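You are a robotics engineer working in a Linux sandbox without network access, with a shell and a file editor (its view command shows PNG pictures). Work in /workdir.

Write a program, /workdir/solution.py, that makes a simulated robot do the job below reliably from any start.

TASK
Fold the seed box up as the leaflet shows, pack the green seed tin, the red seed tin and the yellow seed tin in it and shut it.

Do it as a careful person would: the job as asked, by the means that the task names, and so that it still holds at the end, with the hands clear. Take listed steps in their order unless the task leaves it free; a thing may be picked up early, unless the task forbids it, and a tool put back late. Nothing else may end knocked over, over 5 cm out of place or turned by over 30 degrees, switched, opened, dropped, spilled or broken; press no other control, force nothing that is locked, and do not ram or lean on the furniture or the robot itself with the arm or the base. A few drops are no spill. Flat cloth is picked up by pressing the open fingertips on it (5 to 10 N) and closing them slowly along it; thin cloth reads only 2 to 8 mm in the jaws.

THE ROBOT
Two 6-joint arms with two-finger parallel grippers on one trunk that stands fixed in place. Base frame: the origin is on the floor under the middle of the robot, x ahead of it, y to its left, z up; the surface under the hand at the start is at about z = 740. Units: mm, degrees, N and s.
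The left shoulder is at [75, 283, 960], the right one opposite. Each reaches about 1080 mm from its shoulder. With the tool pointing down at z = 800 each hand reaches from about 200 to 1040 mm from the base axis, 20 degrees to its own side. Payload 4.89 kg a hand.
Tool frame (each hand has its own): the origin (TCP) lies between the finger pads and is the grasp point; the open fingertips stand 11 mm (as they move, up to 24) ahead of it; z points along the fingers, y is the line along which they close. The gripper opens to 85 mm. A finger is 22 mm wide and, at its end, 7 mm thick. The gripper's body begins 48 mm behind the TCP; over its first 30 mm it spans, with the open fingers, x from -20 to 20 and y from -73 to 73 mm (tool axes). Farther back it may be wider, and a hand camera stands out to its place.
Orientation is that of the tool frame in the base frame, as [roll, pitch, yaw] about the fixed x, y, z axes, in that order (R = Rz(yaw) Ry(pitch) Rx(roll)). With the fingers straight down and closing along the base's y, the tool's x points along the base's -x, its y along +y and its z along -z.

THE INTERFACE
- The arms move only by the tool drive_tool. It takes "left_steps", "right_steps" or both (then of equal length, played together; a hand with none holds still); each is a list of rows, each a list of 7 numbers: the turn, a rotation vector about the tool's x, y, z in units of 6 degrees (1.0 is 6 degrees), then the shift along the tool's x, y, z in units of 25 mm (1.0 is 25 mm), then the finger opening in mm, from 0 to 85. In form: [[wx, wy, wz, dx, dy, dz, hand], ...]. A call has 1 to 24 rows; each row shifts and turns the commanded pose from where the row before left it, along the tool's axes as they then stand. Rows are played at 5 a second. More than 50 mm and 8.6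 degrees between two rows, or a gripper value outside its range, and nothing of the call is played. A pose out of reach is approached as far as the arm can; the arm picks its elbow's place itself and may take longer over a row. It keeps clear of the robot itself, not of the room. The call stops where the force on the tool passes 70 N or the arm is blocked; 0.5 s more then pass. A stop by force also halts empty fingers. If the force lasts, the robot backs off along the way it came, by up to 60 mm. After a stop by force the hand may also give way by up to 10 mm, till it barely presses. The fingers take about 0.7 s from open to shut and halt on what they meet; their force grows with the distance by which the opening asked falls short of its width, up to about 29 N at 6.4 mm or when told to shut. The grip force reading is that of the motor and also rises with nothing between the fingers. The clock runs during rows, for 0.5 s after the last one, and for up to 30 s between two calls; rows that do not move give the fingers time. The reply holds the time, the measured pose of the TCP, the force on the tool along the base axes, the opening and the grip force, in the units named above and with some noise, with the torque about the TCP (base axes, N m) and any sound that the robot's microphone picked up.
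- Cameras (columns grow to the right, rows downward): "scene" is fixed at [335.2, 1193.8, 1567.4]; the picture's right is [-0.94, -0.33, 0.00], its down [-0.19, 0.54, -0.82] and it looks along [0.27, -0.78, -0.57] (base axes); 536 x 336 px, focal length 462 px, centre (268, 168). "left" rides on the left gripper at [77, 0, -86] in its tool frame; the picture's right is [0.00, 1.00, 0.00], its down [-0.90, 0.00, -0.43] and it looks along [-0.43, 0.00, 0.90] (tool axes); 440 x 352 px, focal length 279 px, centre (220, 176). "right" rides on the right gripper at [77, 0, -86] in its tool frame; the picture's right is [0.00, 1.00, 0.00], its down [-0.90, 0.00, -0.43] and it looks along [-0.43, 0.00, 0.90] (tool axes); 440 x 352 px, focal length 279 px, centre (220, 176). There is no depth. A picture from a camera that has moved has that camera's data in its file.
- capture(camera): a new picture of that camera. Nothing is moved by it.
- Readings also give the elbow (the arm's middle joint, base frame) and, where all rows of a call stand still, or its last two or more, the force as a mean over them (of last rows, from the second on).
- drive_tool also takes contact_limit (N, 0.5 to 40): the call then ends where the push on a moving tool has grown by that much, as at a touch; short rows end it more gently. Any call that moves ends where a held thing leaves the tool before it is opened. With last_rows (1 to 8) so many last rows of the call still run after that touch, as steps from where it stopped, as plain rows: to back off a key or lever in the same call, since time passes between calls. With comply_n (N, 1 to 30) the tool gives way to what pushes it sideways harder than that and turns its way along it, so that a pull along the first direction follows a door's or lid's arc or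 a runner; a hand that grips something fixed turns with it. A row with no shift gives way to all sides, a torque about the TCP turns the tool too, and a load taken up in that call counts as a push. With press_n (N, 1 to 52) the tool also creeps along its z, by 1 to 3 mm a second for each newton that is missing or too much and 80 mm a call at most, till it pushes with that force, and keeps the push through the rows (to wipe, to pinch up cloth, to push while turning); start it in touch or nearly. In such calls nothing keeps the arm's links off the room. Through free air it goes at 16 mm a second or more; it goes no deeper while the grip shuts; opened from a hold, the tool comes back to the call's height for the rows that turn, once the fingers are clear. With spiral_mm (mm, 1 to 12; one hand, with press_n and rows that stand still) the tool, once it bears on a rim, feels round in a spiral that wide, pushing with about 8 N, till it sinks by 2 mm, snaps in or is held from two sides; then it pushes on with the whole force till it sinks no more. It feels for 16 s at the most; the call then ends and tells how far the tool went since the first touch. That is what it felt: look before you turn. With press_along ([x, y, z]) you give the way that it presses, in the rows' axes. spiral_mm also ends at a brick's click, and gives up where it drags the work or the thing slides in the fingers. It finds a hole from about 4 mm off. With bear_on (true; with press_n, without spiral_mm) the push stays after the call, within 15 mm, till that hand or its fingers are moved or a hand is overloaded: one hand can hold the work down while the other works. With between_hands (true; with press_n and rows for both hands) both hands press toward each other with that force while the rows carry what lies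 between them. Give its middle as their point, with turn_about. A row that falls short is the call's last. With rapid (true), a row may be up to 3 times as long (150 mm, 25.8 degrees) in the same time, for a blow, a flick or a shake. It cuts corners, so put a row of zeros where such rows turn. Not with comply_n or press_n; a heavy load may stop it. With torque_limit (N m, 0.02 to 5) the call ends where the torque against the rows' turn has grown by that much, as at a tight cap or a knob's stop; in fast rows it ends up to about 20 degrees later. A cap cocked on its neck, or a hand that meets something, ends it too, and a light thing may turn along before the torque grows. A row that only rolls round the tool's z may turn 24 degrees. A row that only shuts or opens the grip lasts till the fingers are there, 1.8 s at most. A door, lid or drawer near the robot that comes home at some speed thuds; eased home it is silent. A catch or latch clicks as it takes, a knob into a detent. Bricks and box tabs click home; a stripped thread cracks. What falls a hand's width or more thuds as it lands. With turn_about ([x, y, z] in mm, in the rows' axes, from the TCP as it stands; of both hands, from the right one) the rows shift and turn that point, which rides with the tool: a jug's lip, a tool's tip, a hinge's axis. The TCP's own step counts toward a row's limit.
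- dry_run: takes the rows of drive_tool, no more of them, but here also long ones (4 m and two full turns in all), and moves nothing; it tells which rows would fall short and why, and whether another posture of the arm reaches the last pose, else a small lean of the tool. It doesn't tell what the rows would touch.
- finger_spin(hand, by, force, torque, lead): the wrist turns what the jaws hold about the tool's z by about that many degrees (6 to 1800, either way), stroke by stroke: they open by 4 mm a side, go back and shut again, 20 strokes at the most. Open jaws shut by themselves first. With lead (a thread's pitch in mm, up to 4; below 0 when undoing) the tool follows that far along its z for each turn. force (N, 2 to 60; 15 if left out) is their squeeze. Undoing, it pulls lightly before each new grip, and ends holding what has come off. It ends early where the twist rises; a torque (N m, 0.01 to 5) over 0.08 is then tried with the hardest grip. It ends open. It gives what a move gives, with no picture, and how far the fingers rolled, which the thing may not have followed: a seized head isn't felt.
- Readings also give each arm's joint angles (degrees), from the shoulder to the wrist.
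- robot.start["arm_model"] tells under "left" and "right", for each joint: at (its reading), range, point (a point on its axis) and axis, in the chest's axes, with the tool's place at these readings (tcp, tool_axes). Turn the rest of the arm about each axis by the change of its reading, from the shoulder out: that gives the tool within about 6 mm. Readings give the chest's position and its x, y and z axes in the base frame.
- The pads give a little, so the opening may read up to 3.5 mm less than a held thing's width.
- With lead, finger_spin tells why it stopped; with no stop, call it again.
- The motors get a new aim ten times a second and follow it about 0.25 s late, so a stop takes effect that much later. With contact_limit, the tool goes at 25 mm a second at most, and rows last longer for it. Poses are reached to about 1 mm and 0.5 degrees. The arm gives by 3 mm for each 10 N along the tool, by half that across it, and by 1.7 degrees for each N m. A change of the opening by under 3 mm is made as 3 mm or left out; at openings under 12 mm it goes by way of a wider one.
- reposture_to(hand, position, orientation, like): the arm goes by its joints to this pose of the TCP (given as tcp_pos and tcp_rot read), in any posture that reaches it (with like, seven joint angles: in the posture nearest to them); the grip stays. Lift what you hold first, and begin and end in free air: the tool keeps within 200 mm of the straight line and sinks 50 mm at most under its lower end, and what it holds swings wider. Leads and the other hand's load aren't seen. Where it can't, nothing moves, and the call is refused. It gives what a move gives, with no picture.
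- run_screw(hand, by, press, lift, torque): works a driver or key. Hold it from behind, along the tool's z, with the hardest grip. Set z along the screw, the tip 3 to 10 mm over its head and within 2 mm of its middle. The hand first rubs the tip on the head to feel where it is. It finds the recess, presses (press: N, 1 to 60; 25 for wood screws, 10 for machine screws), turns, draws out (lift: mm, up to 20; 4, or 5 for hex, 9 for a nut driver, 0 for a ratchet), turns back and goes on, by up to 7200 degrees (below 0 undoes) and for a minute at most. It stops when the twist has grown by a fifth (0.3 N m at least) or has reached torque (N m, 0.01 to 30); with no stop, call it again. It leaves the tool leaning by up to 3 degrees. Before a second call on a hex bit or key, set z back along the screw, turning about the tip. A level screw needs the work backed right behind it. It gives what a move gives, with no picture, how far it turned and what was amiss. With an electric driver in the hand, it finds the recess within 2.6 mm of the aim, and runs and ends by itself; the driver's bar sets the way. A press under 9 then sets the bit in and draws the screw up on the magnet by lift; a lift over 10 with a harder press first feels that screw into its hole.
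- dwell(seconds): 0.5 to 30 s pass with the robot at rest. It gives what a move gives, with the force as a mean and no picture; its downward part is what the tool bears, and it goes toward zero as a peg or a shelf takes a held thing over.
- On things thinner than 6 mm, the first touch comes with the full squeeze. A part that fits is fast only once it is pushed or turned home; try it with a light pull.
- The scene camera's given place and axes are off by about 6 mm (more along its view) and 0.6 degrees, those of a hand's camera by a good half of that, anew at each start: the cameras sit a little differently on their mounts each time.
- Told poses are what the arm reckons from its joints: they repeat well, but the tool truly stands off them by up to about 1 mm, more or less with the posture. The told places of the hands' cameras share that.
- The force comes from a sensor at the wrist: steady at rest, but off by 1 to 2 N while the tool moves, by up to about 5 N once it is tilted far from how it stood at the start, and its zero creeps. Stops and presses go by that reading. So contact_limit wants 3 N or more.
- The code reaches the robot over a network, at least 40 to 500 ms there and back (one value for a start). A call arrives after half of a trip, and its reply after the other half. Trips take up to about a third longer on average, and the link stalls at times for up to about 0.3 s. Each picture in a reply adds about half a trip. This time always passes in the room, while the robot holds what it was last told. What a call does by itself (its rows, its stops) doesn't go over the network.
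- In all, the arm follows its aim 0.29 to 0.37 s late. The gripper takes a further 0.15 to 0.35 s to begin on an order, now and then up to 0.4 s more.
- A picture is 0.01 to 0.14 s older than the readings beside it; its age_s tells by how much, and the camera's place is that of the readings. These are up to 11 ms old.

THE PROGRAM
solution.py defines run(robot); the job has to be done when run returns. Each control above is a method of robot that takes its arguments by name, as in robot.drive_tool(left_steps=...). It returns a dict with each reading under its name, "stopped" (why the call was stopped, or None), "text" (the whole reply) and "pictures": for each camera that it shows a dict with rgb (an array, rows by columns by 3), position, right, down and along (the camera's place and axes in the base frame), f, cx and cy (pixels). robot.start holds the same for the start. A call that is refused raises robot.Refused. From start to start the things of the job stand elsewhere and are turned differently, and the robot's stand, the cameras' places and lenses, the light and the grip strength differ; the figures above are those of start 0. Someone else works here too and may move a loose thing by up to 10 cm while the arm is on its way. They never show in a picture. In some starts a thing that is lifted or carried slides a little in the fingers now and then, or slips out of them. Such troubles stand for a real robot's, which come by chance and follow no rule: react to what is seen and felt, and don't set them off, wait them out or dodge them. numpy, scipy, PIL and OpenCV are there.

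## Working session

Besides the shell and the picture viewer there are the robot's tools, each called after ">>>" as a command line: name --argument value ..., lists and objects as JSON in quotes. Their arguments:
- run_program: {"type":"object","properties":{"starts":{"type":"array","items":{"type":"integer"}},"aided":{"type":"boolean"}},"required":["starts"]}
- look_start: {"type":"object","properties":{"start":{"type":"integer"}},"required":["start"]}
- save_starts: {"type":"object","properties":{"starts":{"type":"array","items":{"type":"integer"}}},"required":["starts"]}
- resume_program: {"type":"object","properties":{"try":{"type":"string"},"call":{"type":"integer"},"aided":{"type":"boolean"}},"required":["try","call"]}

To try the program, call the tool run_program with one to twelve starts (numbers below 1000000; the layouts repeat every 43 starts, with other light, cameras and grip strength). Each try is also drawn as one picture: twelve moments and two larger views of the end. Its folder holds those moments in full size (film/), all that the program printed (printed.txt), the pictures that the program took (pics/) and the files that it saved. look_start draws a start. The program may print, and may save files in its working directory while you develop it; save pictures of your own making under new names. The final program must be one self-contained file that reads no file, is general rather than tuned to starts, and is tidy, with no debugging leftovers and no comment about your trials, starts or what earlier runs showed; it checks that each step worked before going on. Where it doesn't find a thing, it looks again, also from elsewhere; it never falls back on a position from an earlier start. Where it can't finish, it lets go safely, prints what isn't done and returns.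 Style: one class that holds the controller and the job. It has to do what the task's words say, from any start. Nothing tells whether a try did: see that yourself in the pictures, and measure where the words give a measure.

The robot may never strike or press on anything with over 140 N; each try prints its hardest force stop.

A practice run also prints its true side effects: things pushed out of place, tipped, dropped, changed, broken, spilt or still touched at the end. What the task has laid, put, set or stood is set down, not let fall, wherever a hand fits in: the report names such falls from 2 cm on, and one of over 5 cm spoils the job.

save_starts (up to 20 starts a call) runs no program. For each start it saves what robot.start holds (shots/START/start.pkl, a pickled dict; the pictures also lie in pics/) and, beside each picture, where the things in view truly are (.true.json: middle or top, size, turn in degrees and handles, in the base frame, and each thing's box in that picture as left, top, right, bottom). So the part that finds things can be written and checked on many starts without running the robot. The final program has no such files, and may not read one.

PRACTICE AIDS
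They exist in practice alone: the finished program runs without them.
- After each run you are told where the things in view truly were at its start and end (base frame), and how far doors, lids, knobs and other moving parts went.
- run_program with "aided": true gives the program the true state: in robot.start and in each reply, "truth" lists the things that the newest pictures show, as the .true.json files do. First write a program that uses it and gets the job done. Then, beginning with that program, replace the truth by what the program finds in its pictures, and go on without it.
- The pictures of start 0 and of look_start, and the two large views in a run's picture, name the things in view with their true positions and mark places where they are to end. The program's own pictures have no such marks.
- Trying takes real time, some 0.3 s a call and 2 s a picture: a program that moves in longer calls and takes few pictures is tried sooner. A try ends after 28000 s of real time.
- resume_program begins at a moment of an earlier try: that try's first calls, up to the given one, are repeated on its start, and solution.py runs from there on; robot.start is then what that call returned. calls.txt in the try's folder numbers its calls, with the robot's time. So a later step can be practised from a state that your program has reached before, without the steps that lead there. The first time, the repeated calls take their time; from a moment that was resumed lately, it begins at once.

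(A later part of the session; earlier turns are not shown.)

```bash
cd /workdir && sed -n 1,400p src/d_job.py
```

```text
    def note_tins(self, view):
        """Updates the tins that this picture shows in full, or shows for the first time."""
        for colour in COLOURS:
            tin = self.find_tin(view, colour)
            if tin and (tin.whole or colour not in self.tins):
                self.tins[colour] = tin

    @property
    def locked(self):
        """Whether the inner wall holds the front wall and the sides upright."""
        return all(self.folds[name] == angle for name, angle in LOCKED.items())

    def locate(self, views, turns=range(-32, 33, 4), reach=130, unsure=()):
        """Updates the box's pose and its loose folds from pictures; tells whether they showed it well enough."""
        hinges = {name: 12 if name in unsure else 4 for name, angle in self.folds.items()
                  if (abs(angle) > 8 or name in unsure) and not (self.locked and name in LOCKED)}
        fits = [self.fit_box(views, start, hinges) for start in (self.box, self.search_box(views, turns, reach))]
        scores = [sum(self.agreement(view, fit.box, fit.folds) for view in views) for fit in fits]
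        moved = np.linalg.norm((fits[1].box - self.box) * (1, 1, 2)) > 10
        fit = fits[1] if scores[1] > scores[0] + 300 and (moved or not fits[0].good) else fits[0]
        if fit.good:
            self.box, self.folds = fit.box, fit.folds
        return fit.good

    def lookout(self, v, height=225, u=-40):
        return self.pose((u, v, height), down(), 85)

    def look(self, hand, v, options=({},)):
        """Finds the box anew, folded as in the likeliest of the options, if need be from other viewpoints."""
        outward = 1 if hand == "left" else -1
        for further, height, u in ((0, 225, -40), (20, 300, -70), (60, 260, 10)):
            self.travel(hand, self.lookout(v + outward * further, height, u))
            view = self.snap(hand)
            self.note_tins(view)
            option = self.likeliest(view, options)
            self.folds.update(option)
            if self.locate([view], unsure=option):
                return view
        raise self.Failed("the box can't be made out")

    def look_on(self, options=({},)):
        """Looks with the hand that isn't holding the box."""
        holder, *_, v = HOLDS[self.hold]
        return self.look(other(holder), v, options)

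    def measure(self, hinge, expected):
        """Reads a hinge's angle from a picture; of angles that look alike, the one nearest the expected."""
        is_ear = hinge.endswith(" ear")
        angles = sorted(range(-45 * is_ear, 121, 15), key=lambda angle: abs(angle - expected))
        view = self.look_on([{hinge: angle} for angle in [expected] + angles])
        if is_ear and self.folds[hinge] > 15:
            self.folds[hinge] = self.ear_angle(view, hinge)
        return self.folds[hinge]

    # ---------------------------------------------------------------- setting the work out

    def survey(self):
        """Finds the bench, the blank and the tins from above, and picks the place to work at."""
        for x, y, z in ((540, 250, 1100), (620, 330, 1120), (500, 170, 1060)):
            self.drive({hand: [(vec(x, side * y, z), down(), 85)] * 2 for hand, side in zip(HANDS, (1, -1))})
            views = [self.snap(hand) for hand in HANDS]
            if not self.find_bench(views):
                continue
            self.box = vec(self.bench_front + 190, 150, 0)
            self.box = self.search_box(views, range(-180, 180, 4), 300)
            fit = self.fit_box(views, self.search_box(views[:1], range(-4, 5, 2), 20), mounts=HANDS, reaches=(16, 8, 4, 3))
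            if fit.good:
                self.box, self.mounts = fit.box, fit.mounts
            for view in views:
                self.note_tins(view)
            if fit.good and self.find_bench(views) and len(self.tins) == len(COLOURS):
                break
        else:
            raise self.Failed("the bench, the blank or a tin was not found")
        x = self.bench_front + SETBACK
        y = next(y for y in range(260, -200, -5) if self.spare_reach(
            "right", self.base_pose(vec(x, y + 48, self.bench + 70), down())) > 24)
        self.station = vec(x, y, 0)

    def drag_box(self):
        """Drags the box toward the work place under a fingertip, which slips; the right camera watches."""
        watch = vec(self.station[0] - 30, min(self.box[1], self.station[1]) - 230, self.bench + 280)
        self.travel("right", self.base_pose(watch, down(18), 85))
        self.travel("left", self.pose((0, 40, 62), down()))
        if not self.land("left", self.pose((0, 40, CARD + 5), down()), 12, leeway=5 + TIN[2] * len(self.packed)):
            return
        leeway = (85, 85) if self.folds["near side"] < 15 else (50, 30)
        for _ in range(6):
            if not self.locate([self.snap("right")], range(-16, 17, 4)):
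                return
            way = (self.station - self.box)[:2]
            if (abs(way) < (3, 6)).all() or (abs(self.fingertip("left")[:2] - (0, 40)) > leeway).any():
                return
            way[1] *= way[0] > -40
            stroke = 1.3 * way * min(1, 1.3 * min(leeway) / np.linalg.norm(way))
            stroke[0] = max(stroke[0], self.bench_front + 25 - self.measured("left")[0][0])
            self.press("left", [self.shifted("left", vec(*stroke, 0))] * 2, 12, -Z, step=12)
            self.box = self.box + 0.6 * vec(*stroke, 0)

    def turn_box(self):
        """Pushes one end of the blank away from the robot, so that it swings round its other half."""
        angle = -np.clip(self.box[2], -16, 30)
        spot, pivot = (vec(-132, 255, 0), vec(0, -60, 0)) if angle < 0 else (vec(-92.5, -180, 0), vec(0, 180, 0))
        self.travel("right", self.base_pose(vec(self.station[0], -280, self.bench + 230), down(), 85))
        self.travel("left", self.pose(spot + vec(-14, 0, 12), down(), touch=(-11, 0)))
        if self.go("left", self.pose(spot - 12 * U, down(), touch=(-11, 0)), step=4, contact_limit=6):
            turns = [about(Z, a) for a in np.linspace(0, angle, 6)]
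            self.go("left", *(self.pose(pivot + t @ (spot - pivot), t @ down(), touch=(-11, 0)) for t in turns), step=8)
            self.box = vec(*self.world(pivot - turns[-1] @ pivot)[:2], self.box[2] + angle)
            self.go("left", self.shifted("left", -8 * U))

    def bring_box(self, slack):
        """Brings the box to the work place, square to the bench as long as its ends lie flat."""
        for _ in range(10):
            off = abs(self.box - self.station) / (6, 12, 2)
            askew = off[2] > slack and self.folds["front wall"] < 15
            if off[:2].max() <= slack and not askew:
                return
            self.clear_tins()
            if askew and off[:2].max() < 4:
                self.turn_box()
            else:
                self.drag_box()
            self.look("left", 110)
        raise self.Failed("the box could not be brought within reach of both hands")

    def feel_height(self, hand):
        """Presses on the blank to learn by how much the hand's told height is off."""
        self.travel(hand, self.pose((0, 0, 30), down()))
        if self.land(hand, self.pose((0, 0, CARD + 5), down()), 12):
            self.height_errors[hand] += np.clip(self.fingertip(hand)[2] - CARD / 2, -2.5, 2.5)

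    def calibrate(self):
        """Finds how each camera sits on its mount, from four views of the flat blank."""
        tours = {"left": [((0, 10, 130), down(-15, 70)), ((0, 300, 175), down(yaw=-90)), ((-40, 100, 240), down())],
                 "right": [((-20, 20, 130), down(20, -70)), ((-50, 30, 230), down()), ((0, -110, 175), down(yaw=90))]}
        self.bring_box(2.5)
        views = []
        for hand in reversed(HANDS):
            self.travel(other(hand), self.lookout(340 if hand == "right" else -170))
            views.append(self.snap(other(hand)))
            self.feel_height(hand)
            for point, turn in tours[hand]:
                self.travel(hand, self.pose(point, turn, 85))
                views.append(self.snap(hand))
        alone = [self.fit_box([view], self.search_box([view], [0], 24), reaches=(12, 8, 6)) for view in views]
        fit = self.fit_box(views, self.box, mounts=HANDS, reaches=(16, 8, 4, 3), traces=[t for f in alone for t in f.traces])
        if fit.share < 0.85:
            self.look("left", 110)
            return False
        self.box, self.mounts = fit.box, fit.mounts
        self.bench_front = self.bench_border(views, (self.bench_front - 30, -300), (60, 1100), 0) or self.bench_front
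        self.station[0] = self.bench_front + SETBACK
        return True

    def set_out(self):
        self.repeat("the cameras' views of the blank don't agree", self.calibrate)
        self.bring_box(1)

    # ---------------------------------------------------------------- sliding tins

    @staticmethod
    def gap(one, two):
        """Clear distance between rectangles (middle, turn, half sizes); the first may have many middles."""
        gaps = []
        for angle in (one[1], one[1] + 90, two[1], two[1] + 90):
            extent = sum(r[2][0] * abs(cos(angle - r[1])) + r[2][1] * abs(sin(angle - r[1])) for r in (one, two))
            gaps.append(abs((one[0] - two[0]) @ vec(cos(angle), sin(angle))) - extent)
        return np.max(gaps, axis=0)

    def wall_gap(self, rectangle):
        """Clear distance between a rectangle inside the box and its walls."""
        middles, turn, half = rectangle
        spots = (middles - self.box[:2]) @ about(Z, self.box[2])[:2, :2]
        room = vec(95, 86.5) - abs(about(Z, turn - self.box[2])[:2, :2]) @ half
        return (room - abs(spots - (0, 3))).min(axis=-1)

    @staticmethod
    def patch(box, v, half):
        return box[:2] + v * vec(-sin(box[2]), cos(box[2])), box[2], half

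    def footprint(self, box):
        if self.locked:
            return self.patch(box, 130, (100, 225))
        return self.patch(box, 77, (148, 280))

    def work_area(self):
        """What has to be free of tins: the blank's way to the work place and the fingers' room there."""
        way = [self.footprint(self.box + share * (self.station - self.box)) for share in (0.25, 0.5, 0.75, 1)]
        if self.locked:
            return way
        return way + [self.patch(self.station, -220, (25, 25)), self.patch(self.station, -45, (185, 95))]

    def in_box(self, tin):
        return self.locked and self.wall_gap((tin.at, 0, vec(0, 0))) > 0

    def box_gap(self, tin, spots, half):
        """Clear distance from the box's walls of a rectangle, turned like the tin and on its side of them."""
        rectangle = (spots, tin.turn, vec(*half))
        return self.wall_gap(rectangle) if self.in_box(tin) else self.gap(rectangle, self.footprint(self.box))

    def neighbours(self, tin):
        return [(t.at, t.turn, TIN[:2] / 2) for t in self.tins.values() if t.colour != tin.colour]

    def grasp_room(self, tin, spots):
        """By how much the tin, lying at these spots, is within reach and leaves room for the open fingers."""
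        fingers, hand = ((12, 41), (12, 44)) if self.in_box(tin) else ((15, 52), (40, 70))
        rooms = [895 - np.linalg.norm(spots - self.shoulders["right"][:2], axis=-1),
                 self.bench_front + 290 - spots[..., 0], self.box_gap(tin, spots, hand)]
        return np.min(rooms + [self.gap((spots, tin.turn, fingers), thing) for thing in self.neighbours(tin)], axis=0)

    def free_spot(self, tin, keep_off, to_grasp):
        """The nearest fit spot that the tin can be slid to in a straight line, with that spot's cost."""
        if self.in_box(tin):
            spots = self.box[:2] + np.mgrid[-60:61:4, -60:61:4].reshape(2, -1).T
        else:
            spots = np.mgrid[self.bench_front + 55:self.bench_front + 450:12, self.bench_end + 55:150:12].reshape(2, -1).T
            spots = spots[(spots[:, 0] < self.bench_front + 270) | (spots <= tin.at + 1).all(axis=1)]
        way = tin.at + (spots - tin.at) * np.linspace(0, 1, 12)[:, None, None]
        room = self.grasp_room(tin, spots)
        cost = np.linalg.norm(spots - tin.at, axis=1) + 3 * (18 - room).clip(0, 18) + 1000 * to_grasp * (room < 0)
        passed = [self.gap((way, tin.turn, TIN[:2] / 2), thing) for thing in self.neighbours(tin)]
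        for gaps in passed + [self.box_gap(tin, way, TIN[:2] / 2)]:
            cost += 30 * (np.minimum(gaps[0], 10) - gaps.min(axis=0)).clip(0) + 6 * (30 - gaps[-1]).clip(0)
        for thing in keep_off:
            cost += 60 * (22 - self.gap((spots, tin.turn, TIN[:2] / 2), thing)).clip(0)
        return spots[cost.argmin()], cost.min()

    def reach_over(self, spot, height):
        """The shut right hand over a spot, tilted to reach far and to stay clear of what stands behind."""
        dx, dy = spot - self.shoulders["right"][:2]
        far = max((np.hypot(dx, dy) - 800) / 4.5, (spot[0] - self.bench_front - 200) / 5)
        turn = about(Z, min(25, np.degrees(np.arctan2(dy, dx)))) @ down(tilt=np.clip(far, 0, 45))
        return self.base_pose(vec(*spot, self.bench + TIN[2]) - turn[:, 2] * height, turn)

    def search_tin(self, colour):
        """Looks over the bench for a tin that is not where it was."""
        for x, y in ((70, self.box[1] - 90), (60, -180), (130, -60), (30, -300), (160, -260)):
            self.travel("right", self.base_pose(vec(self.bench_front + x, y, self.bench + 290), down(tilt=10), 85))
            tin = self.find_tin(self.snap("right"), colour)
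            if tin:
                self.tins[colour] = tin
                return
        raise self.Failed(f"the {colour} tin was not found")

    def look_at_tin(self, colour, viewpoint):
        """Looks at a tin from close by. Returns it if it lies about where it was thought to."""
        known = self.tins[colour]
        self.travel("right", (*viewpoint[:2], 85))
        view = self.snap("right")
        self.note_tins(view)
        tin = self.find_tin(view, colour)
        if tin is None:
            self.search_tin(colour)
            return None
        self.tins[colour] = tin
        return tin if np.linalg.norm(tin.at - known.at) < (40 if tin.whole else 12) else None

    def slide_tin(self, colour, keep_off=(), to_grasp=False):
        """Slides a tin under a fingertip to a better spot, which also lays it flat if it leans on something."""
        tin = self.look_at_tin(colour, self.reach_over(self.tins[colour].at, 90))
        if tin is None:
            return
        spot = self.free_spot(tin, keep_off, to_grasp)[0]
        self.travel("right", self.reach_over(tin.at, 60 if colour in self.unsettled else 30), height=0)
        if self.land("right", self.reach_over(tin.at, 5), 8, leeway=60):
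            self.press("right", [self.shifted("right", vec(*(spot - tin.at), 0))] * 3, 8, -Z, step=12)
            tin.at = spot
            if self.fingertip("right")[2] < TIN[2] + 2 * CARD:
                self.unsettled.discard(colour)
        self.look_at_tin(colour, self.reach_over(tin.at, 90))

    def clear_tins(self):
        """Slides away the tins that lie in the work area, the one with the easiest way first."""
        for _ in range(9):
            area = self.work_area()
            in_way = [t for t in self.tins.values() if not self.in_box(t)
                      and min(self.gap((t.at, t.turn, TIN[:2] / 2), a) for a in area) < 5]
            if not in_way:
                return
            self.slide_tin(min(in_way, key=lambda t: self.free_spot(t, area, False)[1]).colour, area)
        raise self.Failed("a tin stays in the way")

    # ---------------------------------------------------------------- holding the box

    def land(self, hand, above, force, leeway=5):
        """Lowers a hand gently to a pose just above a surface and bears down. Tells whether it was there."""
        if not self.go(hand, above, step=8, contact_limit=6):
            if self.measured(hand)[0][2] > above[0][2] + leeway:
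                return False
        return self.bear_down(hand, force) and self.measured(hand)[0][2] > above[0][2] - 14

    def pin(self, hold):
        """Pins the box down with one hand, unless it is held so already; the other sees where it then lies."""
        hand, spot, lean, force, look_from = HOLDS[hold]
        if self.hold == hold and hand in self.pressing:
            return
        self.hold = hold
        for _ in range(4):
            self.bring_box(3)
            self.travel(other(hand), self.lookout(look_from))
            self.travel(hand, self.pose((*spot, 60), down(lean)))
            before = self.box
            landed = self.land(hand, self.pose((*spot, CARD + 5), down(lean)), force)
            self.look_on()
            if landed and np.linalg.norm(self.box[:2] - before[:2]) < 12:
                return
            self.travel(hand, self.pose((*spot, 90), down(lean)))
        raise self.Failed("the box could not be held down")

    def repeat(self, what, action, *arguments, tries=4):
        """Runs an action, which tells whether it worked, until it does."""
        for _ in range(tries):
            try:
                if action(*arguments):
                    return
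            except self.Blocked:
                self.let_go()
        raise self.Failed(what)

    # ---------------------------------------------------------------- folding

    def catch_edge(self, hand, edge, outward, turn, touch, force):
        """Sets a fingertip down beside a flat panel and pushes on its edge. Tells whether it met it."""
        self.travel(hand, self.pose(edge + 10 * outward + 10 * Z, turn, touch=touch))
        self.go(hand, self.pose(edge + 8 * outward - Z, turn, touch=touch), step=6)
        inward = about(Z, self.box[2]) @ -outward
        for push in (6, force):
            load = self.press(hand, [self.aims[hand]] * 6, push, inward)
        if load > 0.5 * force and abs((self.fingertip(hand, touch) - edge) @ outward) < 12:
            return True
        self.go(hand, self.shifted(hand, -15 * inward), self.shifted(hand, 20 * Z - 15 * inward))
        return False

    def swing(self, hand, name, along, length, radius, peak, turn):
        """Lifts a panel by the friction on its edge and swings it about its crease to the peak angle.

        Returns the poses on that arc by angle, or None if the edge was missed."""
        _, crease, outward, _ = PANELS[name]
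        outward = vec(*outward, 0)
        pivot = vec(*crease, 0) * abs(outward) + along * abs(np.cross(outward, Z))
        touch = (-11 * np.sign(turn[:, 0] @ outward), -5 * np.sign(np.round(turn[2, 1], 1)))

        def arc(angle, beyond=0):
            face = outward * (radius * cos(angle) + 1.5 * sin(angle)) + Z * (radius * sin(angle) - 1.5 * cos(angle))
            return self.pose(pivot + 1.5 * Z + face + beyond * outward, turn, touch=touch)

        if self.folds[name] < 15:
            if not self.catch_edge(hand, pivot + length * outward, outward, turn, touch, 20):
                return None
            pivot += outward * ((self.fingertip(hand, touch) - pivot) @ outward - length)
            out = about(Z, self.box[2]) @ outward
            rise = [self.shifted(hand, length * (out * (cos(a) - 1) + Z * sin(a))) for a in np.linspace(3, 39, 13)]
            self.press(hand, rise, 20, -out * cos(12) - Z * sin(12))
        else:
            self.travel(hand, arc(8, 25))
            self.go(hand, *(arc(a) for a in (8, 25, 40)), step=8)
        self.go(hand, *(arc(a) for a in np.linspace(58, peak, int(peak / 13))))
        onward = unit(arc(peak + 1)[0] - arc(peak)[0])
        for _ in range(2):
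            self.go(hand, self.shifted(hand, onward * (onward @ (arc(peak)[0] - self.measured(hand)[0]))))
        return arc

    def back_off(self, hand, arc, peak, rest):
        self.release(hand)
        self.go(hand, *(arc(a) for a in np.linspace(peak, rest - 15, 5)[1:]), arc(rest - 15, 15))

    def fold_side(self, flank):
        """Folds a side far over, which bends its ears back, and holds it there so that it stays square."""
        name = f"{flank} side"
        self.pin("sides")
        arc = self.swing("left", name, 25, 50.5, 38, 150, down(-20))
        if arc:
            self.bear_down("left", 20, rows=24)
            self.call("dwell", seconds=3)
            self.back_off("left", arc, 150, 88)
            self.folds.update({name: 92, f"{flank} front ear": -40, f"{flank} back ear": -40})
        return self.measure(name, self.folds[name]) > 78

    def fold_sides(self):
        for flank in FLANKS:
            self.repeat(f"the {flank} side doesn't stay up", self.fold_side, flank)

    def sweep_ear(self, hand, su, sv):
        """Sweeps an ear inward, slowly where it scrapes on the card, so far that it springs back to about square.

        Tells whether the way was free."""
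        def arc(angle, height=20):
            return self.pose((su * (96.5 - 42 * sin(angle)), sv * (88.3 + 42 * cos(angle)), height), turn)

        turn = down(-20 * sv, tilt=10 * (su > 0 > sv))
        self.travel(hand, arc(-112, 70))
        if not self.go(hand, arc(-112), step=8, contact_limit=8):
            return False
        angles = (*range(-95, -10, 20), *range(-10, 50, 5), *np.linspace(54, 144, 6), *[144] * 3, 116, 88, 60)
        return self.go(hand, *(arc(a) for a in angles))

    def fold_back_ear(self, flank):
        """Sweeps a back ear inward and pinches it flat on its side, so that it stays clear of the back wall."""
```

```bash
cd /workdir && sed -n 400,760p src/d_job.py; cat exp/d3.py; cat exp/plan.txt
```

```text
        """Sweeps a back ear inward and pinches it flat on its side, so that it stays clear of the back wall."""
        su, name, turn = FLANKS[flank], f"{flank} back ear", down(-20, -90)

        def sweep(angle, opening=0):
            point = vec(su * (98 - 40 * sin(angle)), 88.3 + 40 * cos(angle), 10)
            return self.pose(point + su * U * (opening / 2 + 3) * (opening > 0), turn, opening)

        def astride(opening, outer):
            return self.pose((su * (outer - opening / 2), 55, 10), turn, opening)

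        self.pin("sides")
        if not self.sweep_ear("left", su, 1):
            self.look_on()
            return False
        self.travel("left", sweep(35))
        self.go("left", *(sweep(60, w) for w in (0, 20, 35, 50, 65, 65)), *(sweep(a, 65) for a in np.linspace(70, 135, 7)))
        self.go("left", *(astride(w, 101) for w in (40, 30, 20, 12)), *[astride(0, 94)] * 14)
        self.go("left", *(astride(w, 104) for w in (25, 40, 40)), self.pose((su * 84, 75, 70), turn, 40))
        return self.measure(name, 98) > 90

    def fold_front_ear(self, flank):
        self.pin("front")
        self.clear_tins()
        swept = self.sweep_ear("right", FLANKS[flank], -1)
        return self.measure(f"{flank} front ear", 85 if swept else -40) > 70

    def fold_ears(self):
        for end, action in (("back", self.fold_back_ear), ("front", self.fold_front_ear)):
            for flank in FLANKS:
                self.repeat(f"the {flank} {end} ear doesn't stay folded", action, flank)

    def raise_front_wall(self):
        """Kinks the front end up twice by the friction on its edge, wedges a finger under it and creases the wall."""
        def wedge(angle, radius=88):
            return self.pose(FRONT_CREASE + radius * heading(180 - angle), down(20, 90), touch=(-11, 0))

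        self.pin("front")
        self.clear_tins()
        inward = about(Z, self.box[2]) @ V
        rise = np.cumsum([0.5, 0.7, 1, 1, 1.5, 1.5] + [2] * 4 + [3] * 4 + [4] * 6 + [0] * 4)
        for _ in range(2):
            if self.catch_edge("right", vec(0, -199.3, 0), -V, down(yaw=90), (-11, 0), 15):
                self.press("right", [self.shifted("right", z * Z + z ** 2 / 95 * inward) for z in rise], 15, inward)
                self.go("right", wedge(15, 130), step=10)
                self.anchor("right")
        self.go("right", wedge(4, 125), wedge(5, 102), *(wedge(a) for a in (12, 30, 50, 70, 85, 100, 100)), step=6)
        self.go("right", *(wedge(a) for a in (75, 50, 25)), wedge(22, 125), step=15)
        self.look_on([{"front wall": wall, "wall top": 2, "inner wall": inner}
                      for wall, inner in ((43, 18), (43, 2), (22, 10), (0, 20), (0, 0))])
        return self.folds["front wall"] > 33

    def roll_inner_wall(self):
        """Pushes the front wall up, creases its top, rolls the inner wall down and pinches it into its slots."""
        def astride(z, opening, front=-94.5, lean=0):
            span = max(opening, 12)
            return self.pose((0, front, z), down(lean), opening, (0, -span / 2), span)

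        self.pin("front")
        self.travel("right", astride(18, 21, -215, 55), height=130)
        self.go("right", *(astride(z, 21, v, 55) for v, z in (
            (-165, 20), (-149, 32), (-135, 40), (-119, 44), (-105, 45), (-96, 43))), step=8)
        self.go("right", *[astride(17, 21, -96.5, 55)] * 10, step=4)
        self.go("right", *(astride(z, w, lean=lean) for z, w, lean in (
            (28, 24, 40), (34, 28, 25), (34, 32, 10), (26, 34, 0), (7, 34, 0), (7, 34, 0))), step=4)
        for front in (-96, -101):
            self.go("right", *(astride(7, w, front) for w in (27, 27, 19, 19, 0, 0, 0)))
            if self.opening("right") < 13:
                break
        self.go("right", *[astride(7, 0)] * 3)
        locked = 7 < self.opening("right") < 13
        self.go("right", *[self.pose((0, -86, 12), down(), 40)] * 3, self.pose((0, -86, 95), down(), 40))
        sprung = {"front wall": 50, "wall top": 30, "inner wall": 30}
        self.look_on([LOCKED, sprung] if locked else [sprung, LOCKED])
        return self.locked

    def seat_tabs(self):
        self.pin("front")
        self.travel("right", self.pose((0, -87.5, 70), down()))
        seated = self.land("right", self.pose((0, -87.5, 61), down()), 28) and self.fingertip("right")[2] < 56
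        self.release("right")
        return seated

    def fold_front(self):
        self.repeat("the front wall doesn't rise", self.raise_front_wall)
        self.repeat("the inner wall doesn't lock", self.roll_inner_wall)
        self.repeat("the tabs don't go home", self.seat_tabs)

    def raise_back_wall(self):
        """Hooks a fingertip under the near wing, where it overhangs the bench, and swings the back wall upright."""
        def hook(angle, depth):
            spot = BACK_CREASE + 125 * heading(angle) + (depth - 132) * U
            return self.pose(spot, about(V, -40) @ down(-52), touch=(-11, 0))

        def overhang():
            return self.bench_front - self.world((-132, 216, 0))[0]

        if overhang() < 15:
            self.station[0] = self.box[0] + overhang() - 24
            self.bring_box(1)
        self.pin("back")
        depth = min(12, overhang() - 7)
        self.travel("left", hook(-10, -18))
        self.go("left", hook(-10, depth), step=5, contact_limit=6)
        self.go("left", hook(-4, depth), hook(2, depth), *(hook(a, 16) for a in np.linspace(8, 92, 16)))
        self.go("left", *(hook(a, 16) for a in np.linspace(84, 14, 9)), hook(14, -22))
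        self.folds["back wall"] = 35
        return self.measure("back wall", 35) > 22

    def fold_back_wall(self):
        self.repeat("the back wall doesn't rise", self.raise_back_wall)

    def lay_lid_down(self):
        """Lays the lid back on the bench, which bears it while its wings and flap are folded."""
        def arc(angle):
            return self.pose(BACK_CREASE + 90 * heading(angle) + 2 * Z, down())

        self.pin("back")
        start = self.folds["back wall"] + 15
        self.travel("left", arc(start))
        self.go("left", *(arc(a) for a in np.linspace(start, 3, 9)))
        self.bear_down("left", 15, rows=15)
        self.folds["back wall"] = 0
        return self.measure("back wall", 0) < 15

    def fold_wing(self, flank):
        """Folds a wing flat onto the lid and holds it there, after which it stands about square."""
        name = f"{flank} wing"
        self.pin("lid")
        arc = self.swing("left", name, 240, 41.5, 32, 165, down(-20))
        if arc:
            self.bear_down("left", 9, rows=5)
            self.back_off("left", arc, 165, 90)
            self.folds[name] = 94
        return self.measure(name, self.folds[name]) > 80

    def fold_flap(self):
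        """Creases the flap only to square: its spring against the inner wall is what keeps the lid shut."""
        self.pin("lid")
        arc = self.swing("left", "flap", 0, 42.4, 32, 96, down(yaw=-90))
        if arc:
            self.back_off("left", arc, 96, 40)
            self.folds["flap"] = 47
        return self.measure("flap", self.folds["flap"]) > 30

    def lift_lid(self):
        """Takes the lid by its near wing and swings it up with the back wall, then lets it sink back."""
        def swung(angle, opening=0):
            turn = about(U, angle)
            return self.pose(BACK_CREASE + turn @ (vec(-91.5, 235, 12) - BACK_CREASE), turn @ down(-40, -90), opening)

        self.pin("back")
        self.travel("left", swung(0, 40))
        self.go("left", *[swung(0)] * 3)
        raised = 1.5 < self.opening("left") < 6
        if raised:
            self.go("left", *(swung(a) for a in np.linspace(6, 90, 15)))
            self.call("dwell", seconds=3)
            raised = self.opening("left") > 1.5
            self.go("left", *(swung(a) for a in np.linspace(83, 42, 7)))
        self.go("left", *[self.shifted("left", 0, 40)] * 3)
        self.go("left", self.shifted("left", -80 * self.aims["left"][1][:, 2]))
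        self.folds["back wall"] = 35 * raised
        return self.measure("back wall", 35 * raised) > 22

    def fold_lid_flaps(self):
        self.repeat("the lid doesn't lie down", self.lay_lid_down)
        for flank in FLANKS:
            self.repeat(f"the {flank} wing doesn't stay folded", self.fold_wing, flank)
        self.repeat("the flap doesn't stay creased", self.fold_flap)
        self.repeat("the lid doesn't rise again", self.lift_lid)
        self.travel("left", self.pose((0, 370, 270), down(-30)))

    # ---------------------------------------------------------------- packing

    def tin_pose(self, spot, turn, height, opening):
        return self.base_pose(vec(*spot, self.bench + height), down(yaw=wrap(turn - 45, 180) + 45), opening, span=TIN[1])

    def lies_packed(self, tin):
        """Whether the tin lies on the floor, beside the other tins and out of the way of the wings and flap."""
        outline = (tin.at, tin.turn, TIN[:2] / 2)
        return self.wall_gap(outline) > 5 and all(self.gap(outline, thing) > -5 for thing in self.neighbours(tin))

    def take_tin(self, colour):
        """Looks at a tin from just above it and grips it across its width. Tells whether it is held."""
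        tin = self.look_at_tin(colour, self.tin_pose(self.tins[colour].at, self.tins[colour].turn, 90, 85))
        if tin is None or self.grasp_room(tin, tin.at) < -4:
            return False
        opening, floor, above = (66, CARD, 62) if self.in_box(tin) else (78, 0, 30)
        if tin.whole:
            self.go("right", self.tin_pose(tin.at, tin.turn, above, opening))
            if self.go("right", self.tin_pose(tin.at, tin.turn, floor + 5, opening), step=8, contact_limit=6):
                self.go("right", *[self.shifted("right", 0, 0)] * 3)
                if abs(self.opening("right") - TIN[1]) < 5:
                    return True
            self.go("right", *[self.shifted("right", 0, opening)] * 3)
        self.unsettled.add(colour)
        return False

    def set_down(self, floor):
        """Lowers the held tin onto a floor of that height. Tells whether it got there."""
        drop = self.fingertip("right")[2] - floor - 3
        self.go("right", self.shifted("right", -drop * Z), step=5, carrying=True, contact_limit=6)
        return self.fingertip("right")[2] < floor + 20

    def holds_tin(self):
        return self.aims["right"][2] == 0 and self.opening("right") > TIN[1] - 10

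    def carry_tin(self, colour):
        """Carries the held tin low over the bench, lifts it over the wall and sets it down in its place."""
        tin, (u, v, turn) = self.tins[colour], SLOTS[colour]
        slot, turn = self.world((u, v, 0))[:2], self.box[2] + turn
        line = np.linspace(tin.at, slot, 40)
        clear = np.cumprod(self.box_gap(tin, line, (55, 70)) > 0).sum()
        way = [self.tin_pose(spot, tin.turn, z, 0) for spot, z in (
            (tin.at, 34), (line[max(0, clear - 1)], 34), (line[max(0, clear - 1)], 70))]
        arrived = self.go("right", *way, self.tin_pose(slot, turn, 70, 0), carrying=True) and self.set_down(CARD)
        if not arrived and self.holds_tin():
            self.go("right", self.tin_pose(slot, turn, 70, 0), *reversed(way), carrying=True)
            self.set_down(0)
        tin.at, tin.turn = self.measured("right")[0][:2], turn if arrived else tin.turn
        if not self.holds_tin():
            self.unsettled.add(colour)
        elif arrived:
            self.packed.add(colour)
        self.go("right", *[self.shifted("right", 0, 63)] * 3)
        self.go("right", self.shifted("right", (85 - self.fingertip("right")[2]) * Z))

    def pack_next(self):
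        """Does the next thing that the packing needs. Tells whether all tins then lie in the box."""
        colour = min(set(COLOURS) - self.packed, key=COLOURS.index)
        tin = self.tins[colour]
        self.bring_box(3)
        if colour in self.unsettled or self.grasp_room(tin, tin.at) < 0:
            self.slide_tin(colour, to_grasp=True)
        elif self.take_tin(colour):
            self.carry_tin(colour)
            view = self.look("right", -50)
            seen = [self.find_tin(view, colour) for colour in self.packed]
            self.packed = {tin.colour for tin in seen if tin and self.lies_packed(tin)}
        return len(self.packed) == len(COLOURS)

    def pack(self):
        self.look("right", -50)
        self.repeat("not all tins lie in the box", self.pack_next, tries=30)

    # ---------------------------------------------------------------- shutting

    @staticmethod
    def on_lid(wall, lid, radius):
        """A point on the lid's outer face, radius from its crease, given the back wall's and lid's angles."""
        return BACK_CREASE + 51 * heading(wall) + radius * heading(wall + lid) + 1.5 * heading(wall + lid - 90)

    def on_flap(self, lid, flap):
        return self.on_lid(90, lid, 173.2) - 1.5 * heading(lid) + 25 * heading(90 + lid + flap) + 1.5 * heading(lid + flap)

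    def span_lid(self, lid, play=0):
        """The open left hand with one finger on the lid and the other behind the back wall."""
        spot = self.on_lid(90, lid, 72)
        lean = -np.degrees(np.arccos(min(0.97, (92.9 + play - spot[1]) / 79)))
        return self.pose(spot, down(lean), 79, (0, -39.5))

    def lower_lid(self):
        """The left hand pushes the lid up and over from behind while the right holds the front wall."""
        self.travel("right", self.pose((0, -87.5, 75), down(42), touch=(0, -6.5)))
        if not self.land("right", self.pose((0, -87.5, 57), down(42), touch=(0, -6.5)), 20):
            return False
        behind = [self.pose(self.on_lid(*spot), down(-55), touch=(0, -7)) for spot in (
            (18, 0, 190), (20, 0, 79), (35, 0, 79), (50, 0, 79), (65, 0, 79), (80, 3, 79), (90, 8, 79), (91, 30, 79))]
        self.travel("left", self.pose((0, 370, 190), down(-35)))
        self.go("left", *behind[:2])
        self.go("left", *behind[2:], step=12)
        self.go("left", *(self.pose(self.on_lid(91, 30, 79), down(-55), w, (0, -7 - w / 2))
                          for w in (15, 30, 45, 60, 79, 79)))
        self.go("left", *(self.span_lid(*spot) for spot in ((40, 4), (46, 3), (52, 2), (58, 2))), step=5)
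        self.release("right")
        self.go("right", self.pose((0, -115, 80), down(42), touch=(0, 6.5)), self.pushing((0, -150, 100)))
        self.anchor("right")
        self.go("left", *(self.span_lid(lid, 0.5) for lid in (64, 70, 73)), step=5)
        return True

    def pushing(self, point):
        return self.pose(point, down(33), touch=(0, 6.5))

    def tuck_flap(self):
        """The right fingertip bends the flap past square and leads it down behind the front wall."""
        self.go("right", *(self.pushing(self.on_flap(70, flap)) for flap in (30, 45, 60, 75)), step=8)
        self.go("right", *(self.pushing(self.on_flap(70, flap) + 5 * V) for flap in (90, 100, 108)), step=4)
        bent = ((72, 107), (75, 106), (78, 104))
        self.drive({"left": [self.span_lid(lid + 3) for lid, _ in bent],
                    "right": [self.pushing(self.on_flap(*angles) + 5 * V) for angles in bent]}, step=4)
        self.drive({"left": [self.span_lid(lid) for lid in (83, 85, 87)],
                    "right": [self.pushing((0, v, 63.5)) for v in (-76, -77, -78)]}, step=2)
        self.go("right", self.pushing((0, -84, 64)), self.pushing((0, -115, 80)))
        self.go("left", *(self.span_lid(lid) for lid in (89, 92)), step=2)

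    def look_at_lid(self):
        """Tells whether the lid lies shut."""
        states = [{"back wall": wall, "lid": lid, "flap": flap} for wall, lid, flap in (
            (89, 91, 88), (87, 82, 90), (76, 57, 55), (62, 40, 52), (50, 20, 48), (35, 0, 48))]
        self.look("right", -90, sorted(states, key=lambda state: abs(state["lid"] - self.folds["lid"])))
        return self.folds["lid"] > 86

    def shut_lid(self):
        self.bring_box(3)
        if self.lower_lid():
            self.tuck_flap()
            self.travel("right", self.pose((0, -62, 85), down(33), touch=(0, -6.5)))
            self.go("right", self.pose((0, -62, 51), down(33), touch=(0, -6.5)), step=4, contact_limit=12)
            back = about(Z, self.box[2]) @ V
            self.go("left", *[self.shifted("left", 4 * back + Z, 85)] * 3, self.shifted("left", 30 * back + 90 * Z, 85))
            self.travel("left", self.pose((0, 370, 270), down(-30)))
            self.folds["lid"] = 91
        self.travel("right", self.pose((0, -170, 110), down(20)))
        return self.look_at_lid()

    def shut(self):
        self.repeat("the lid doesn't stay shut", self.shut_lid)

    # ---------------------------------------------------------------- the job

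    def let_go(self):
        """Sets down a tin that is held and takes both hands off the work, backward or else upward."""
        if self.holds_tin():
            with suppress(self.Blocked):
                self.set_down(0)
        for hand in HANDS:
            for way in (-self.aims[hand][1][:, 2], Z):
                with suppress(self.Blocked):
                    self.release(hand)
                    self.go(hand, *[self.shifted(hand, 0, min(85, self.opening(hand) + 10))] * 3)
                    self.go(hand, self.shifted(hand, 70 * way))
                    break

    def run(self):
        steps = [("finding the things", self.survey), ("setting the blank out", self.set_out),
                 ("folding the sides", self.fold_sides), ("folding the ears", self.fold_ears),
                 ("folding the front wall", self.fold_front), ("raising the back wall", self.fold_back_wall),
                 ("folding the lid's wings and flap", self.fold_lid_flaps), ("packing the tins", self.pack),
                 ("shutting the lid", self.shut)]
        for index, (_, step) in enumerate(steps):
            try:
                step()
            except Exception as error:
                print(f"Stopped: {error}. Not done: {', '.join(name for name, _ in steps[index:])}.")
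                with suppress(self.robot.Refused):
                    self.let_go()
                return
        print("The box is folded, packed and shut.")


def run(robot):
    SeedBoxJob(robot).run()
s=job
import os
plan=eval(open('/workdir/exp/plan.txt').read())
real_go=s.go
real_carry=s.carry_tin
cur={}
def carry(colour):
    cur['c']=colour; real_carry(colour); cur.clear()
def go(hand,*path,**o):
    c=cur.get('c')
    if o.get('carrying') and len(path)>2 and plan.get(c):
        test=plan[c].pop(0)
        poses=s.interpolate({hand:path},6)[hand]
        k=next((i for i,p in enumerate(poses) if eval(test,dict(zip('uvz',s.local(p[0]))))),len(poses)-1)
        real_go(hand,*poses[:k+1:4],poses[k],**o)
        real_go(hand,*[s.shifted(hand,0,80)]*4)
        real_go(hand,*[s.shifted(hand,0,0)]*3)
        r=s.call('capture',camera='scene')
        log('#### DROPPED',c,f(s.local(s.measured(hand)[0])),[(f(s.local(np.array(t['centre']))),t.get('tilt'),t['yaw']) for t in s.ttins])
        s.anchor(hand)
        return False
    return real_go(hand,*path,**o)
s.go=go; s.carry_tin=carry
try:
    s.pack()
    log('#### END',[(f(s.local(np.array(t['centre']))),t.get('tilt'),t['yaw']) for t in s.ttins])
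    s.shut()
    print('done')
except s.Failed as e: print('failed',e)
{"green":["v>-80"],"red":["v>-105"],"yellow":["v>-70"]}
```

```bash
cd /workdir && cat tools/lgp.sh tools/lg.sh tools/lga.sh; ls runs | tail; tools/lgp.sh 046_start62 | head -150
```

```text
#!/bin/bash
sed '/^## .* shut_lid/,$d' /workdir/runs/$1/log.txt | sed 's/|[lr] F([^)]*) //; s/>> .stopped in row \([0-9]*\)[^:]*: \(.\{14\}\).*\]/STOP\1 \2/; s/<pack_next//' | grep -v "CAP\|travel<\|fit (\|== pack\|release\|go<\|<module" | cut -c1-190 | uniq
#!/bin/bash
# lg.sh run from to [extra-filter]
awk "/^## .* $2/,/^## .* $3/" /workdir/runs/$1/log.txt | sed 's/|[lr] F([^)]*) //; s/>> .stopped in row \([0-9]*\)[^:]*: \(.\{14\}\).*\]/STOP\1 \2/; s/<fold_front//; s/<fold_ears//; s/ real [0-9]*s//' | grep -v "CAP\|travel<\|tin .*whole${4:+\\|$4}" | cut -c1-170
#!/bin/bash
cat /workdir/runs/$1/log.txt | sed 's/|[lr] F([^)]*) //; s/>> .stopped in row \([0-9]*\)[^:]*: \(.\{14\}\).*\]/STOP\1 \2/; s/<fold_[a-z_]*//' | grep -v "CAP\|travel<\|tin .*whole" | cut -c1-170
042_start19
043_start5
044_start5
045_start53
045_start56
045_start58
045_start60
045_start61
045_start62
046_start62
      tin green (683,-117) -73 (83.3,57.4) whole err(-0.5,2.5) -1
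## 235 pack_next real 7s
      tin green (685,-120) -72 (85.9,55.8) whole err(0.6,-0.5) 0
238 504 take_tin |r2 (37.1,-310,36.3) w78.0 
239 506 take_tin conta=6 |r4 (36.9,-310,11.0) w78.0 
240 508 take_tin |r3 (37.0,-310,4.6) w54.1 
241 512 carry_tin |r17 (14.0,-77.2,68.9) w54.1 
242 514 carry_tin |r4 (14.0,-77.1,76.3) w80.8 
243 516 carry_tin |r3 (13.7,-76.7,64.9) w0.0 BW=33 BOX(653.5,176.2,-1.5)
#### DROPPED green (13.8,-76.7,89.5) [('(-6.5,-55.4,36.0)', 32, 55.0), ('(188,-296,9.0)', 0, -120.0), ('(144,-410,9.0)', 0, 34.0)]
245 518 carry_tin |r3 (13.7,-76.7,70.7) w62.7 
246 519 carry_tin |r1 (14.0,-76.9,85.4) w62.7 
## 248 pack_next real 37s
      tin green (654,146) 66 (71.3,70.2) part err(5.7,9.5) 11
## 250 pack_next real 40s
      tin green (659,140) 67 (73.9,73.2) part err(11.1,4.0) 12
254 529 land<slide_tin conta=6 |r7 (5.4,-35.0,49.4) w0.0 e(-2.2,-0.2,25.4) STOP6 the forc ['sto 
255 531 press<bear_down press=8 |r6 (5.4,-35.0,49.3) w0.0 e(0.3,0.2,1.9) F(-0.4,2.8,7.2) 
256 532 press<slide_tin press=8 |r5 (5.1,-5.2,35.4) w0.0 e(-0.1,-0.4,-10.1) 
      tin green (664,136) 66 (77.1,77.1) part err(16.1,0.8) 11
## 259 pack_next real 56s
      tin green (656,142) 69 (72.7,72.3) part err(8.0,6.6) 14
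263 540 land<slide_tin conta=6 |r7 (3.1,-33.9,48.6) w0.0 e(-1.1,-0.7,24.6) STOP5 the forc ['sto 
264 542 press<bear_down press=8 |r6 (2.5,-34.0,48.4) w0.0 e(-0.4,0.3,1.8) F(-0.1,0.6,8.0) 
265 544 press<slide_tin press=8 |r5 (2.3,-5.8,35.0) w0.0 e(0.3,-0.3,-9.2) 
      tin green (665,135) -25 (77.6,77.3) part err(17.0,0.4) -80
## 268 pack_next real 71s
      tin green (656,142) 69 (72.5,72.4) part err(7.6,6.8) 14
272 552 land<slide_tin conta=6 |r7 (2.5,-32.7,47.8) w0.0 e(-1.6,0.3,23.8) STOP6 the forc ['sto 
273 554 press<bear_down press=8 |r6 (1.3,-33.3,47.7) w0.0 e(-0.7,-0.4,1.9) F(-0.8,1.3,7.8) 
274 555 press<slide_tin press=8 |r5 (1.5,-4.9,33.6) w0.0 e(0.0,-0.6,-9.9) 
      tin green (665,135) 66 (77.6,77.4) part err(15.6,-0.3) 11
## 277 pack_next real 87s
      tin green (656,141) 68 (73.6,72.0) part err(6.9,6.1) 13
281 563 land<slide_tin conta=6 |r7 (3.2,-33.6,48.3) w0.0 e(-1.1,0.2,24.3) STOP6 the forc ['sto 
282 565 press<bear_down press=8 |r6 (3.2,-34.3,48.3) w0.0 e(0.2,-0.5,2.0) F(0.1,1.7,8.0)  BOX(653.5,175.2,-1.5)
283 567 press<slide_tin press=8 |r5 (1.7,-5.6,34.8) w0.0 e(-0.4,-1.0,-9.2) 
      tin green (664,135) -24 (77.5,77.1) part err(16.5,-0.2) -79
## 286 pack_next real 103s
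      tin green (656,141) 69 (72.9,72.0) part err(7.6,5.7) 14
290 574 land<slide_tin conta=6 |r7 (2.4,-34.6,48.6) w0.0 e(-1.6,-0.6,24.6) STOP6 the forc ['sto 
291 576 press<bear_down press=8 |r6 (2.1,-34.4,48.3) w0.0 e(-0.0,0.5,1.7) F(-0.2,2.6,7.1) 
292 578 press<slide_tin press=8 |r5 (1.0,-5.3,34.4) w0.0 e(-0.7,-0.0,-10.1) 
      tin green (666,134) -26 (77.8,77.7) part err(16.9,-0.5) -81
## 295 pack_next real 121s
      tin green (655,141) 68 (73.0,71.9) part err(6.4,6.2) 13
## 297 pack_next real 124s
      tin green (658,139) 69 (74.1,72.9) part err(8.6,4.0) 14
301 588 land<slide_tin conta=6 |r7 (4.2,-36.3,49.3) w0.0 e(-1.7,-0.5,25.3) STOP5 the forc ['sto 
302 589 press<bear_down press=8 |r6 (3.6,-36.6,49.4) w0.0 e(-0.4,-0.0,2.1) F(0.2,1.0,7.7) 
303 591 press<slide_tin press=8 |r5 (1.4,-5.8,35.1) w0.0 e(-0.0,-0.5,-10.2) 
      tin green (665,134) -24 (77.6,77.5) part err(16.0,-0.0) -79
## 306 pack_next real 142s
      tin green (656,141) 69 (72.7,72.1) part err(6.6,7.1) 14
310 599 land<slide_tin conta=6 |r7 (2.4,-33.2,47.3) w0.0 e(-1.5,0.5,23.3) STOP6 the forc ['sto 
311 601 press<bear_down press=8 |r6 (1.7,-34.1,47.7) w0.0 e(-0.5,-0.7,2.4) F(-0.7,0.7,7.8) 
312 603 press<slide_tin press=8 |r5 (1.2,-5.1,33.8) w0.0 e(-0.5,-1.0,-9.7) 
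      tin green (665,134) 66 (77.8,77.5) part err(16.1,-0.2) 11
## 315 pack_next real 161s
      tin green (656,141) 67 (73.4,71.7) part err(7.1,6.6) 12
319 611 land<slide_tin conta=6 |r7 (2.9,-34.6,48.0) w0.0 e(-1.6,-0.6,24.0) STOP6 the forc ['sto 
320 613 press<bear_down press=8 |r6 (2.3,-34.6,48.0) w0.0 e(-0.4,0.3,2.0) F(-0.9,2.6,7.0) 
321 615 press<slide_tin press=8 |r5 (1.4,-5.3,34.5) w0.0 e(-0.2,-0.2,-9.8)  BOX(653.5,174.1,-1.5)
      tin green (665,134) 66 (78.1,77.3) part err(15.7,-0.1) 11
## 324 pack_next real 177s
      tin green (656,140) 69 (73.1,72.3) part err(6.7,6.3) 14
328 623 land<slide_tin conta=6 |r7 (3.0,-35.1,48.1) w0.0 e(-1.0,-0.5,24.1) STOP6 the forc ['sto 
329 624 press<bear_down press=8 |r6 (3.0,-35.2,48.0) w0.0 e(0.2,0.1,1.9) F(-0.4,1.8,7.7) 
330 626 press<slide_tin press=8 |r5 (1.8,-6.0,34.1) w0.0 e(-0.4,-0.8,-9.9) 
      tin green (664,133) 68 (79.3,77.6) part err(15.9,-0.5) 13
## 333 pack_next real 189s
      tin green (655,140) 69 (74.0,72.0) part err(7.1,6.5) 14
337 634 land<slide_tin conta=6 |r7 (2.6,-34.3,47.6) w0.0 e(-0.9,0.1,23.6) STOP6 the forc ['sto 
338 636 press<bear_down press=8 |r6 (1.7,-34.6,47.4) w0.0 e(-0.6,-0.0,1.8) F(-0.5,1.7,7.6) 
339 638 press<slide_tin press=8 |r5 (2.1,-5.4,33.3) w0.0 e(-0.2,-0.8,-10.0) 
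      tin green (665,134) 65 (79.3,77.6) part err(16.3,-0.1) 10
## 342 pack_next real 202s
      tin green (655,141) 68 (74.1,72.0) part err(6.4,6.5) 13
346 646 land<slide_tin conta=6 |r7 (2.6,-34.0,47.2) w0.0 e(-1.1,0.2,23.2) STOP6 the forc ['sto 
347 648 press<bear_down press=8 |r6 (1.5,-34.4,47.1) w0.0 e(-0.9,-0.1,1.9) F(-0.5,1.1,7.5) 
348 650 press<slide_tin press=8 |r5 (1.1,-4.9,32.7) w0.0 e(-1.0,-0.5,-10.4) 
      tin green (664,134) 66 (79.8,77.1) part err(16.1,0.1) 11
## 351 pack_next real 215s
      tin green (655,140) 68 (75.7,71.9) part err(7.3,6.5) 13
355 658 land<slide_tin conta=6 |r7 (2.4,-34.3,47.5) w0.0 e(-1.4,0.0,23.5) STOP6 the forc ['sto 
356 660 press<bear_down press=8 |r6 (1.8,-34.6,47.4) w0.0 e(-0.3,-0.1,1.9) F(-0.5,2.8,7.1) 
357 662 press<slide_tin press=8 |r5 (1.7,-5.5,33.0) w0.0 e(-0.2,-0.9,-10.5) 
      tin green (664,134) 66 (79.5,77.2) part err(16.3,0.8) 11
## 360 pack_next real 229s
      tin green (655,140) 68 (75.2,71.7) part err(7.4,7.4) 13
364 670 land<slide_tin conta=6 |r7 (2.3,-34.9,47.5) w0.0 e(-1.4,-0.5,23.5) STOP6 the forc ['sto 
365 672 press<bear_down press=8 |r6 (1.3,-35.0,47.4) w0.0 e(-0.7,0.1,1.9) F(-0.9,1.4,7.5) 
366 673 press<slide_tin press=8 |r5 (1.2,-5.3,33.4) w0.0 e(-0.6,-0.1,-10.0) 
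      tin green (664,134) 66 (80.3,77.6) part err(15.8,1.1) 10
## 369 pack_next real 245s
      tin green (655,140) 69 (75.8,71.9) part err(7.5,7.4) 13
373 681 land<slide_tin conta=6 |r7 (2.5,-34.5,47.3) w0.0 e(-1.4,-0.0,23.3) STOP5 the forc ['sto 
374 683 press<bear_down press=8 |r6 (-0.7,-37.9,24.8) w0.0 e(-3.0,-3.0,-20.5) 
      tin green (652,140) 61 (86.8,56.8) whole err(1.7,0.6) 0
## 377 pack_next real 258s
      tin green (652,140) 61 (87.1,56.7) whole err(1.7,0.5) -0
381 692 land<slide_tin conta=6 |r7 (-0.4,-35.6,23.0) w0.0 
382 694 press<bear_down press=8 |r6 (-0.3,-35.8,21.0) w0.0 F(0.2,1.8,8.6) 
383 696 press<slide_tin press=8 |r5 (3.4,-6.4,21.1) w0.0 e(0.6,-1.2,4.6) F(0.7,-4.0,9.3) 
      tin green (656,169) 61 (87.4,56.8) whole err(2.4,0.6) -0
## 386 pack_next real 278s
      tin green (655,170) 60 (87.0,57.0) whole err(1.5,1.5) -1
389 702 take_tin |r1 (3.5,-5.5,64.5) w66.0 
390 705 take_tin conta=6 |r7 (3.4,-5.7,10.8) w66.0 
391 708 take_tin |r3 (3.4,-5.7,8.2) w54.1 
392 710 carry_tin |r11 (-0.3,48.1,69.9) w54.1 
393 714 set_down<carry_tin conta=6 |r13 (-0.2,48.0,8.3) w54.1 e(-0.3,0.0,2.2) F(-0.2,-0.8,4.1) 
394 716 carry_tin |r3 (-0.2,48.0,10.4) w62.7 e(-0.3,0.0,2.3) 
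395 717 carry_tin |r2 (0.1,48.3,82.2) w62.7 
      tin green (654,224) -1 (88.4,57.9) whole err(2.5,0.8) -0
## 397 pack_next real 308s
      tin red (836,-110) 60 (85.6,56.0) whole err(-0.0,-0.3) 0
400 723 take_tin |r2 (192,-276,37.4) w78.4 
401 725 take_tin conta=6 |r4 (192,-276,11.9) w78.4 
402 727 take_tin |r3 (192,-276,5.4) w54.1 
403 730 carry_tin |r13 (84.1,-101,70.4) w54.1 
404 732 carry_tin |r4 (84.3,-101,78.4) w80.8 
405 734 carry_tin |r3 (84.3,-101,67.1) w0.0 
#### DROPPED red (84.2,-101,91.7) [('(-1.4,51.4,12.0)', 0, -1.0), ('(85.0,-138,9.0)', 0, -92.0), ('(148,-390,9.0)', 0, 34.0)]
407 736 carry_tin |r3 (84.2,-101,72.9) w62.7 
408 737 carry_tin |r1 (84.2,-101,84.3) w62.7 
      tin green (653,224) -1 (87.7,57.9) whole err(1.4,1.1) -0
      tin red (733,29.6) 88 (84.7,56.1) whole err(-0.1,-1.4) 0
      tin green (653,224) -1 (87.7,57.9) whole err(1.4,1.1) -0
## 410 pack_next real 336s
      tin red (733,30.8) 88 (87.1,56.1) whole err(0.2,-0.2) 0
414 747 land<slide_tin conta=6 |r7 (84.9,-139,24.3) w0.0 
415 749 press<bear_down press=8 |r6 (83.8,-139,18.0) w0.0 e(-0.7,-0.1,-4.0) F(0.7,0.5,6.7) 
416 750 press<slide_tin press=8 |r5 (86.0,-170,17.9) w0.0 e(0.1,0.9,3.3) F(1.7,2.7,6.6) 
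      tin red (735,0.0) 88 (86.4,55.6) whole err(0.7,0.0) 0
## 419 pack_next real 353s
      tin red (735,0.3) 88 (86.3,55.8) whole err(0.8,0.3) 0
422 758 take_tin |r2 (88.1,-169,36.6) w78.4 
423 759 take_tin conta=6 |r4 (87.6,-170,11.0) w78.4 
424 761 take_tin |r3 (87.3,-169,4.5) w54.1 
425 763 carry_tin |r7 (38.3,-26.7,70.0) w54.1 
426 767 set_down<carry_tin conta=6 |r13 (38.2,-26.5,7.5) w54.1 e(0.2,0.5,1.5) STOP13 the for ['stop 
427 768 carry_tin |r3 (38.2,-26.5,9.5) w62.7 
428 769 carry_tin |r2 (38.0,-26.8,84.9) w62.7 
      tin green (654,224) -1 (87.9,57.9) whole err(1.6,1.3) -0
      tin red (692,144) 89 (89.9,57.3) whole err(2.9,0.0) 1
      tin green (654,224) -1 (87.9,57.9) whole err(1.6,1.3) -0
## 430 pack_next real 377s
      tin yellow (789,-223) 33 (85.1,54.9) whole err(-0.0,-0.3) -1
433 777 take_tin |r2 (146,-391,36.8) w78.4 
```

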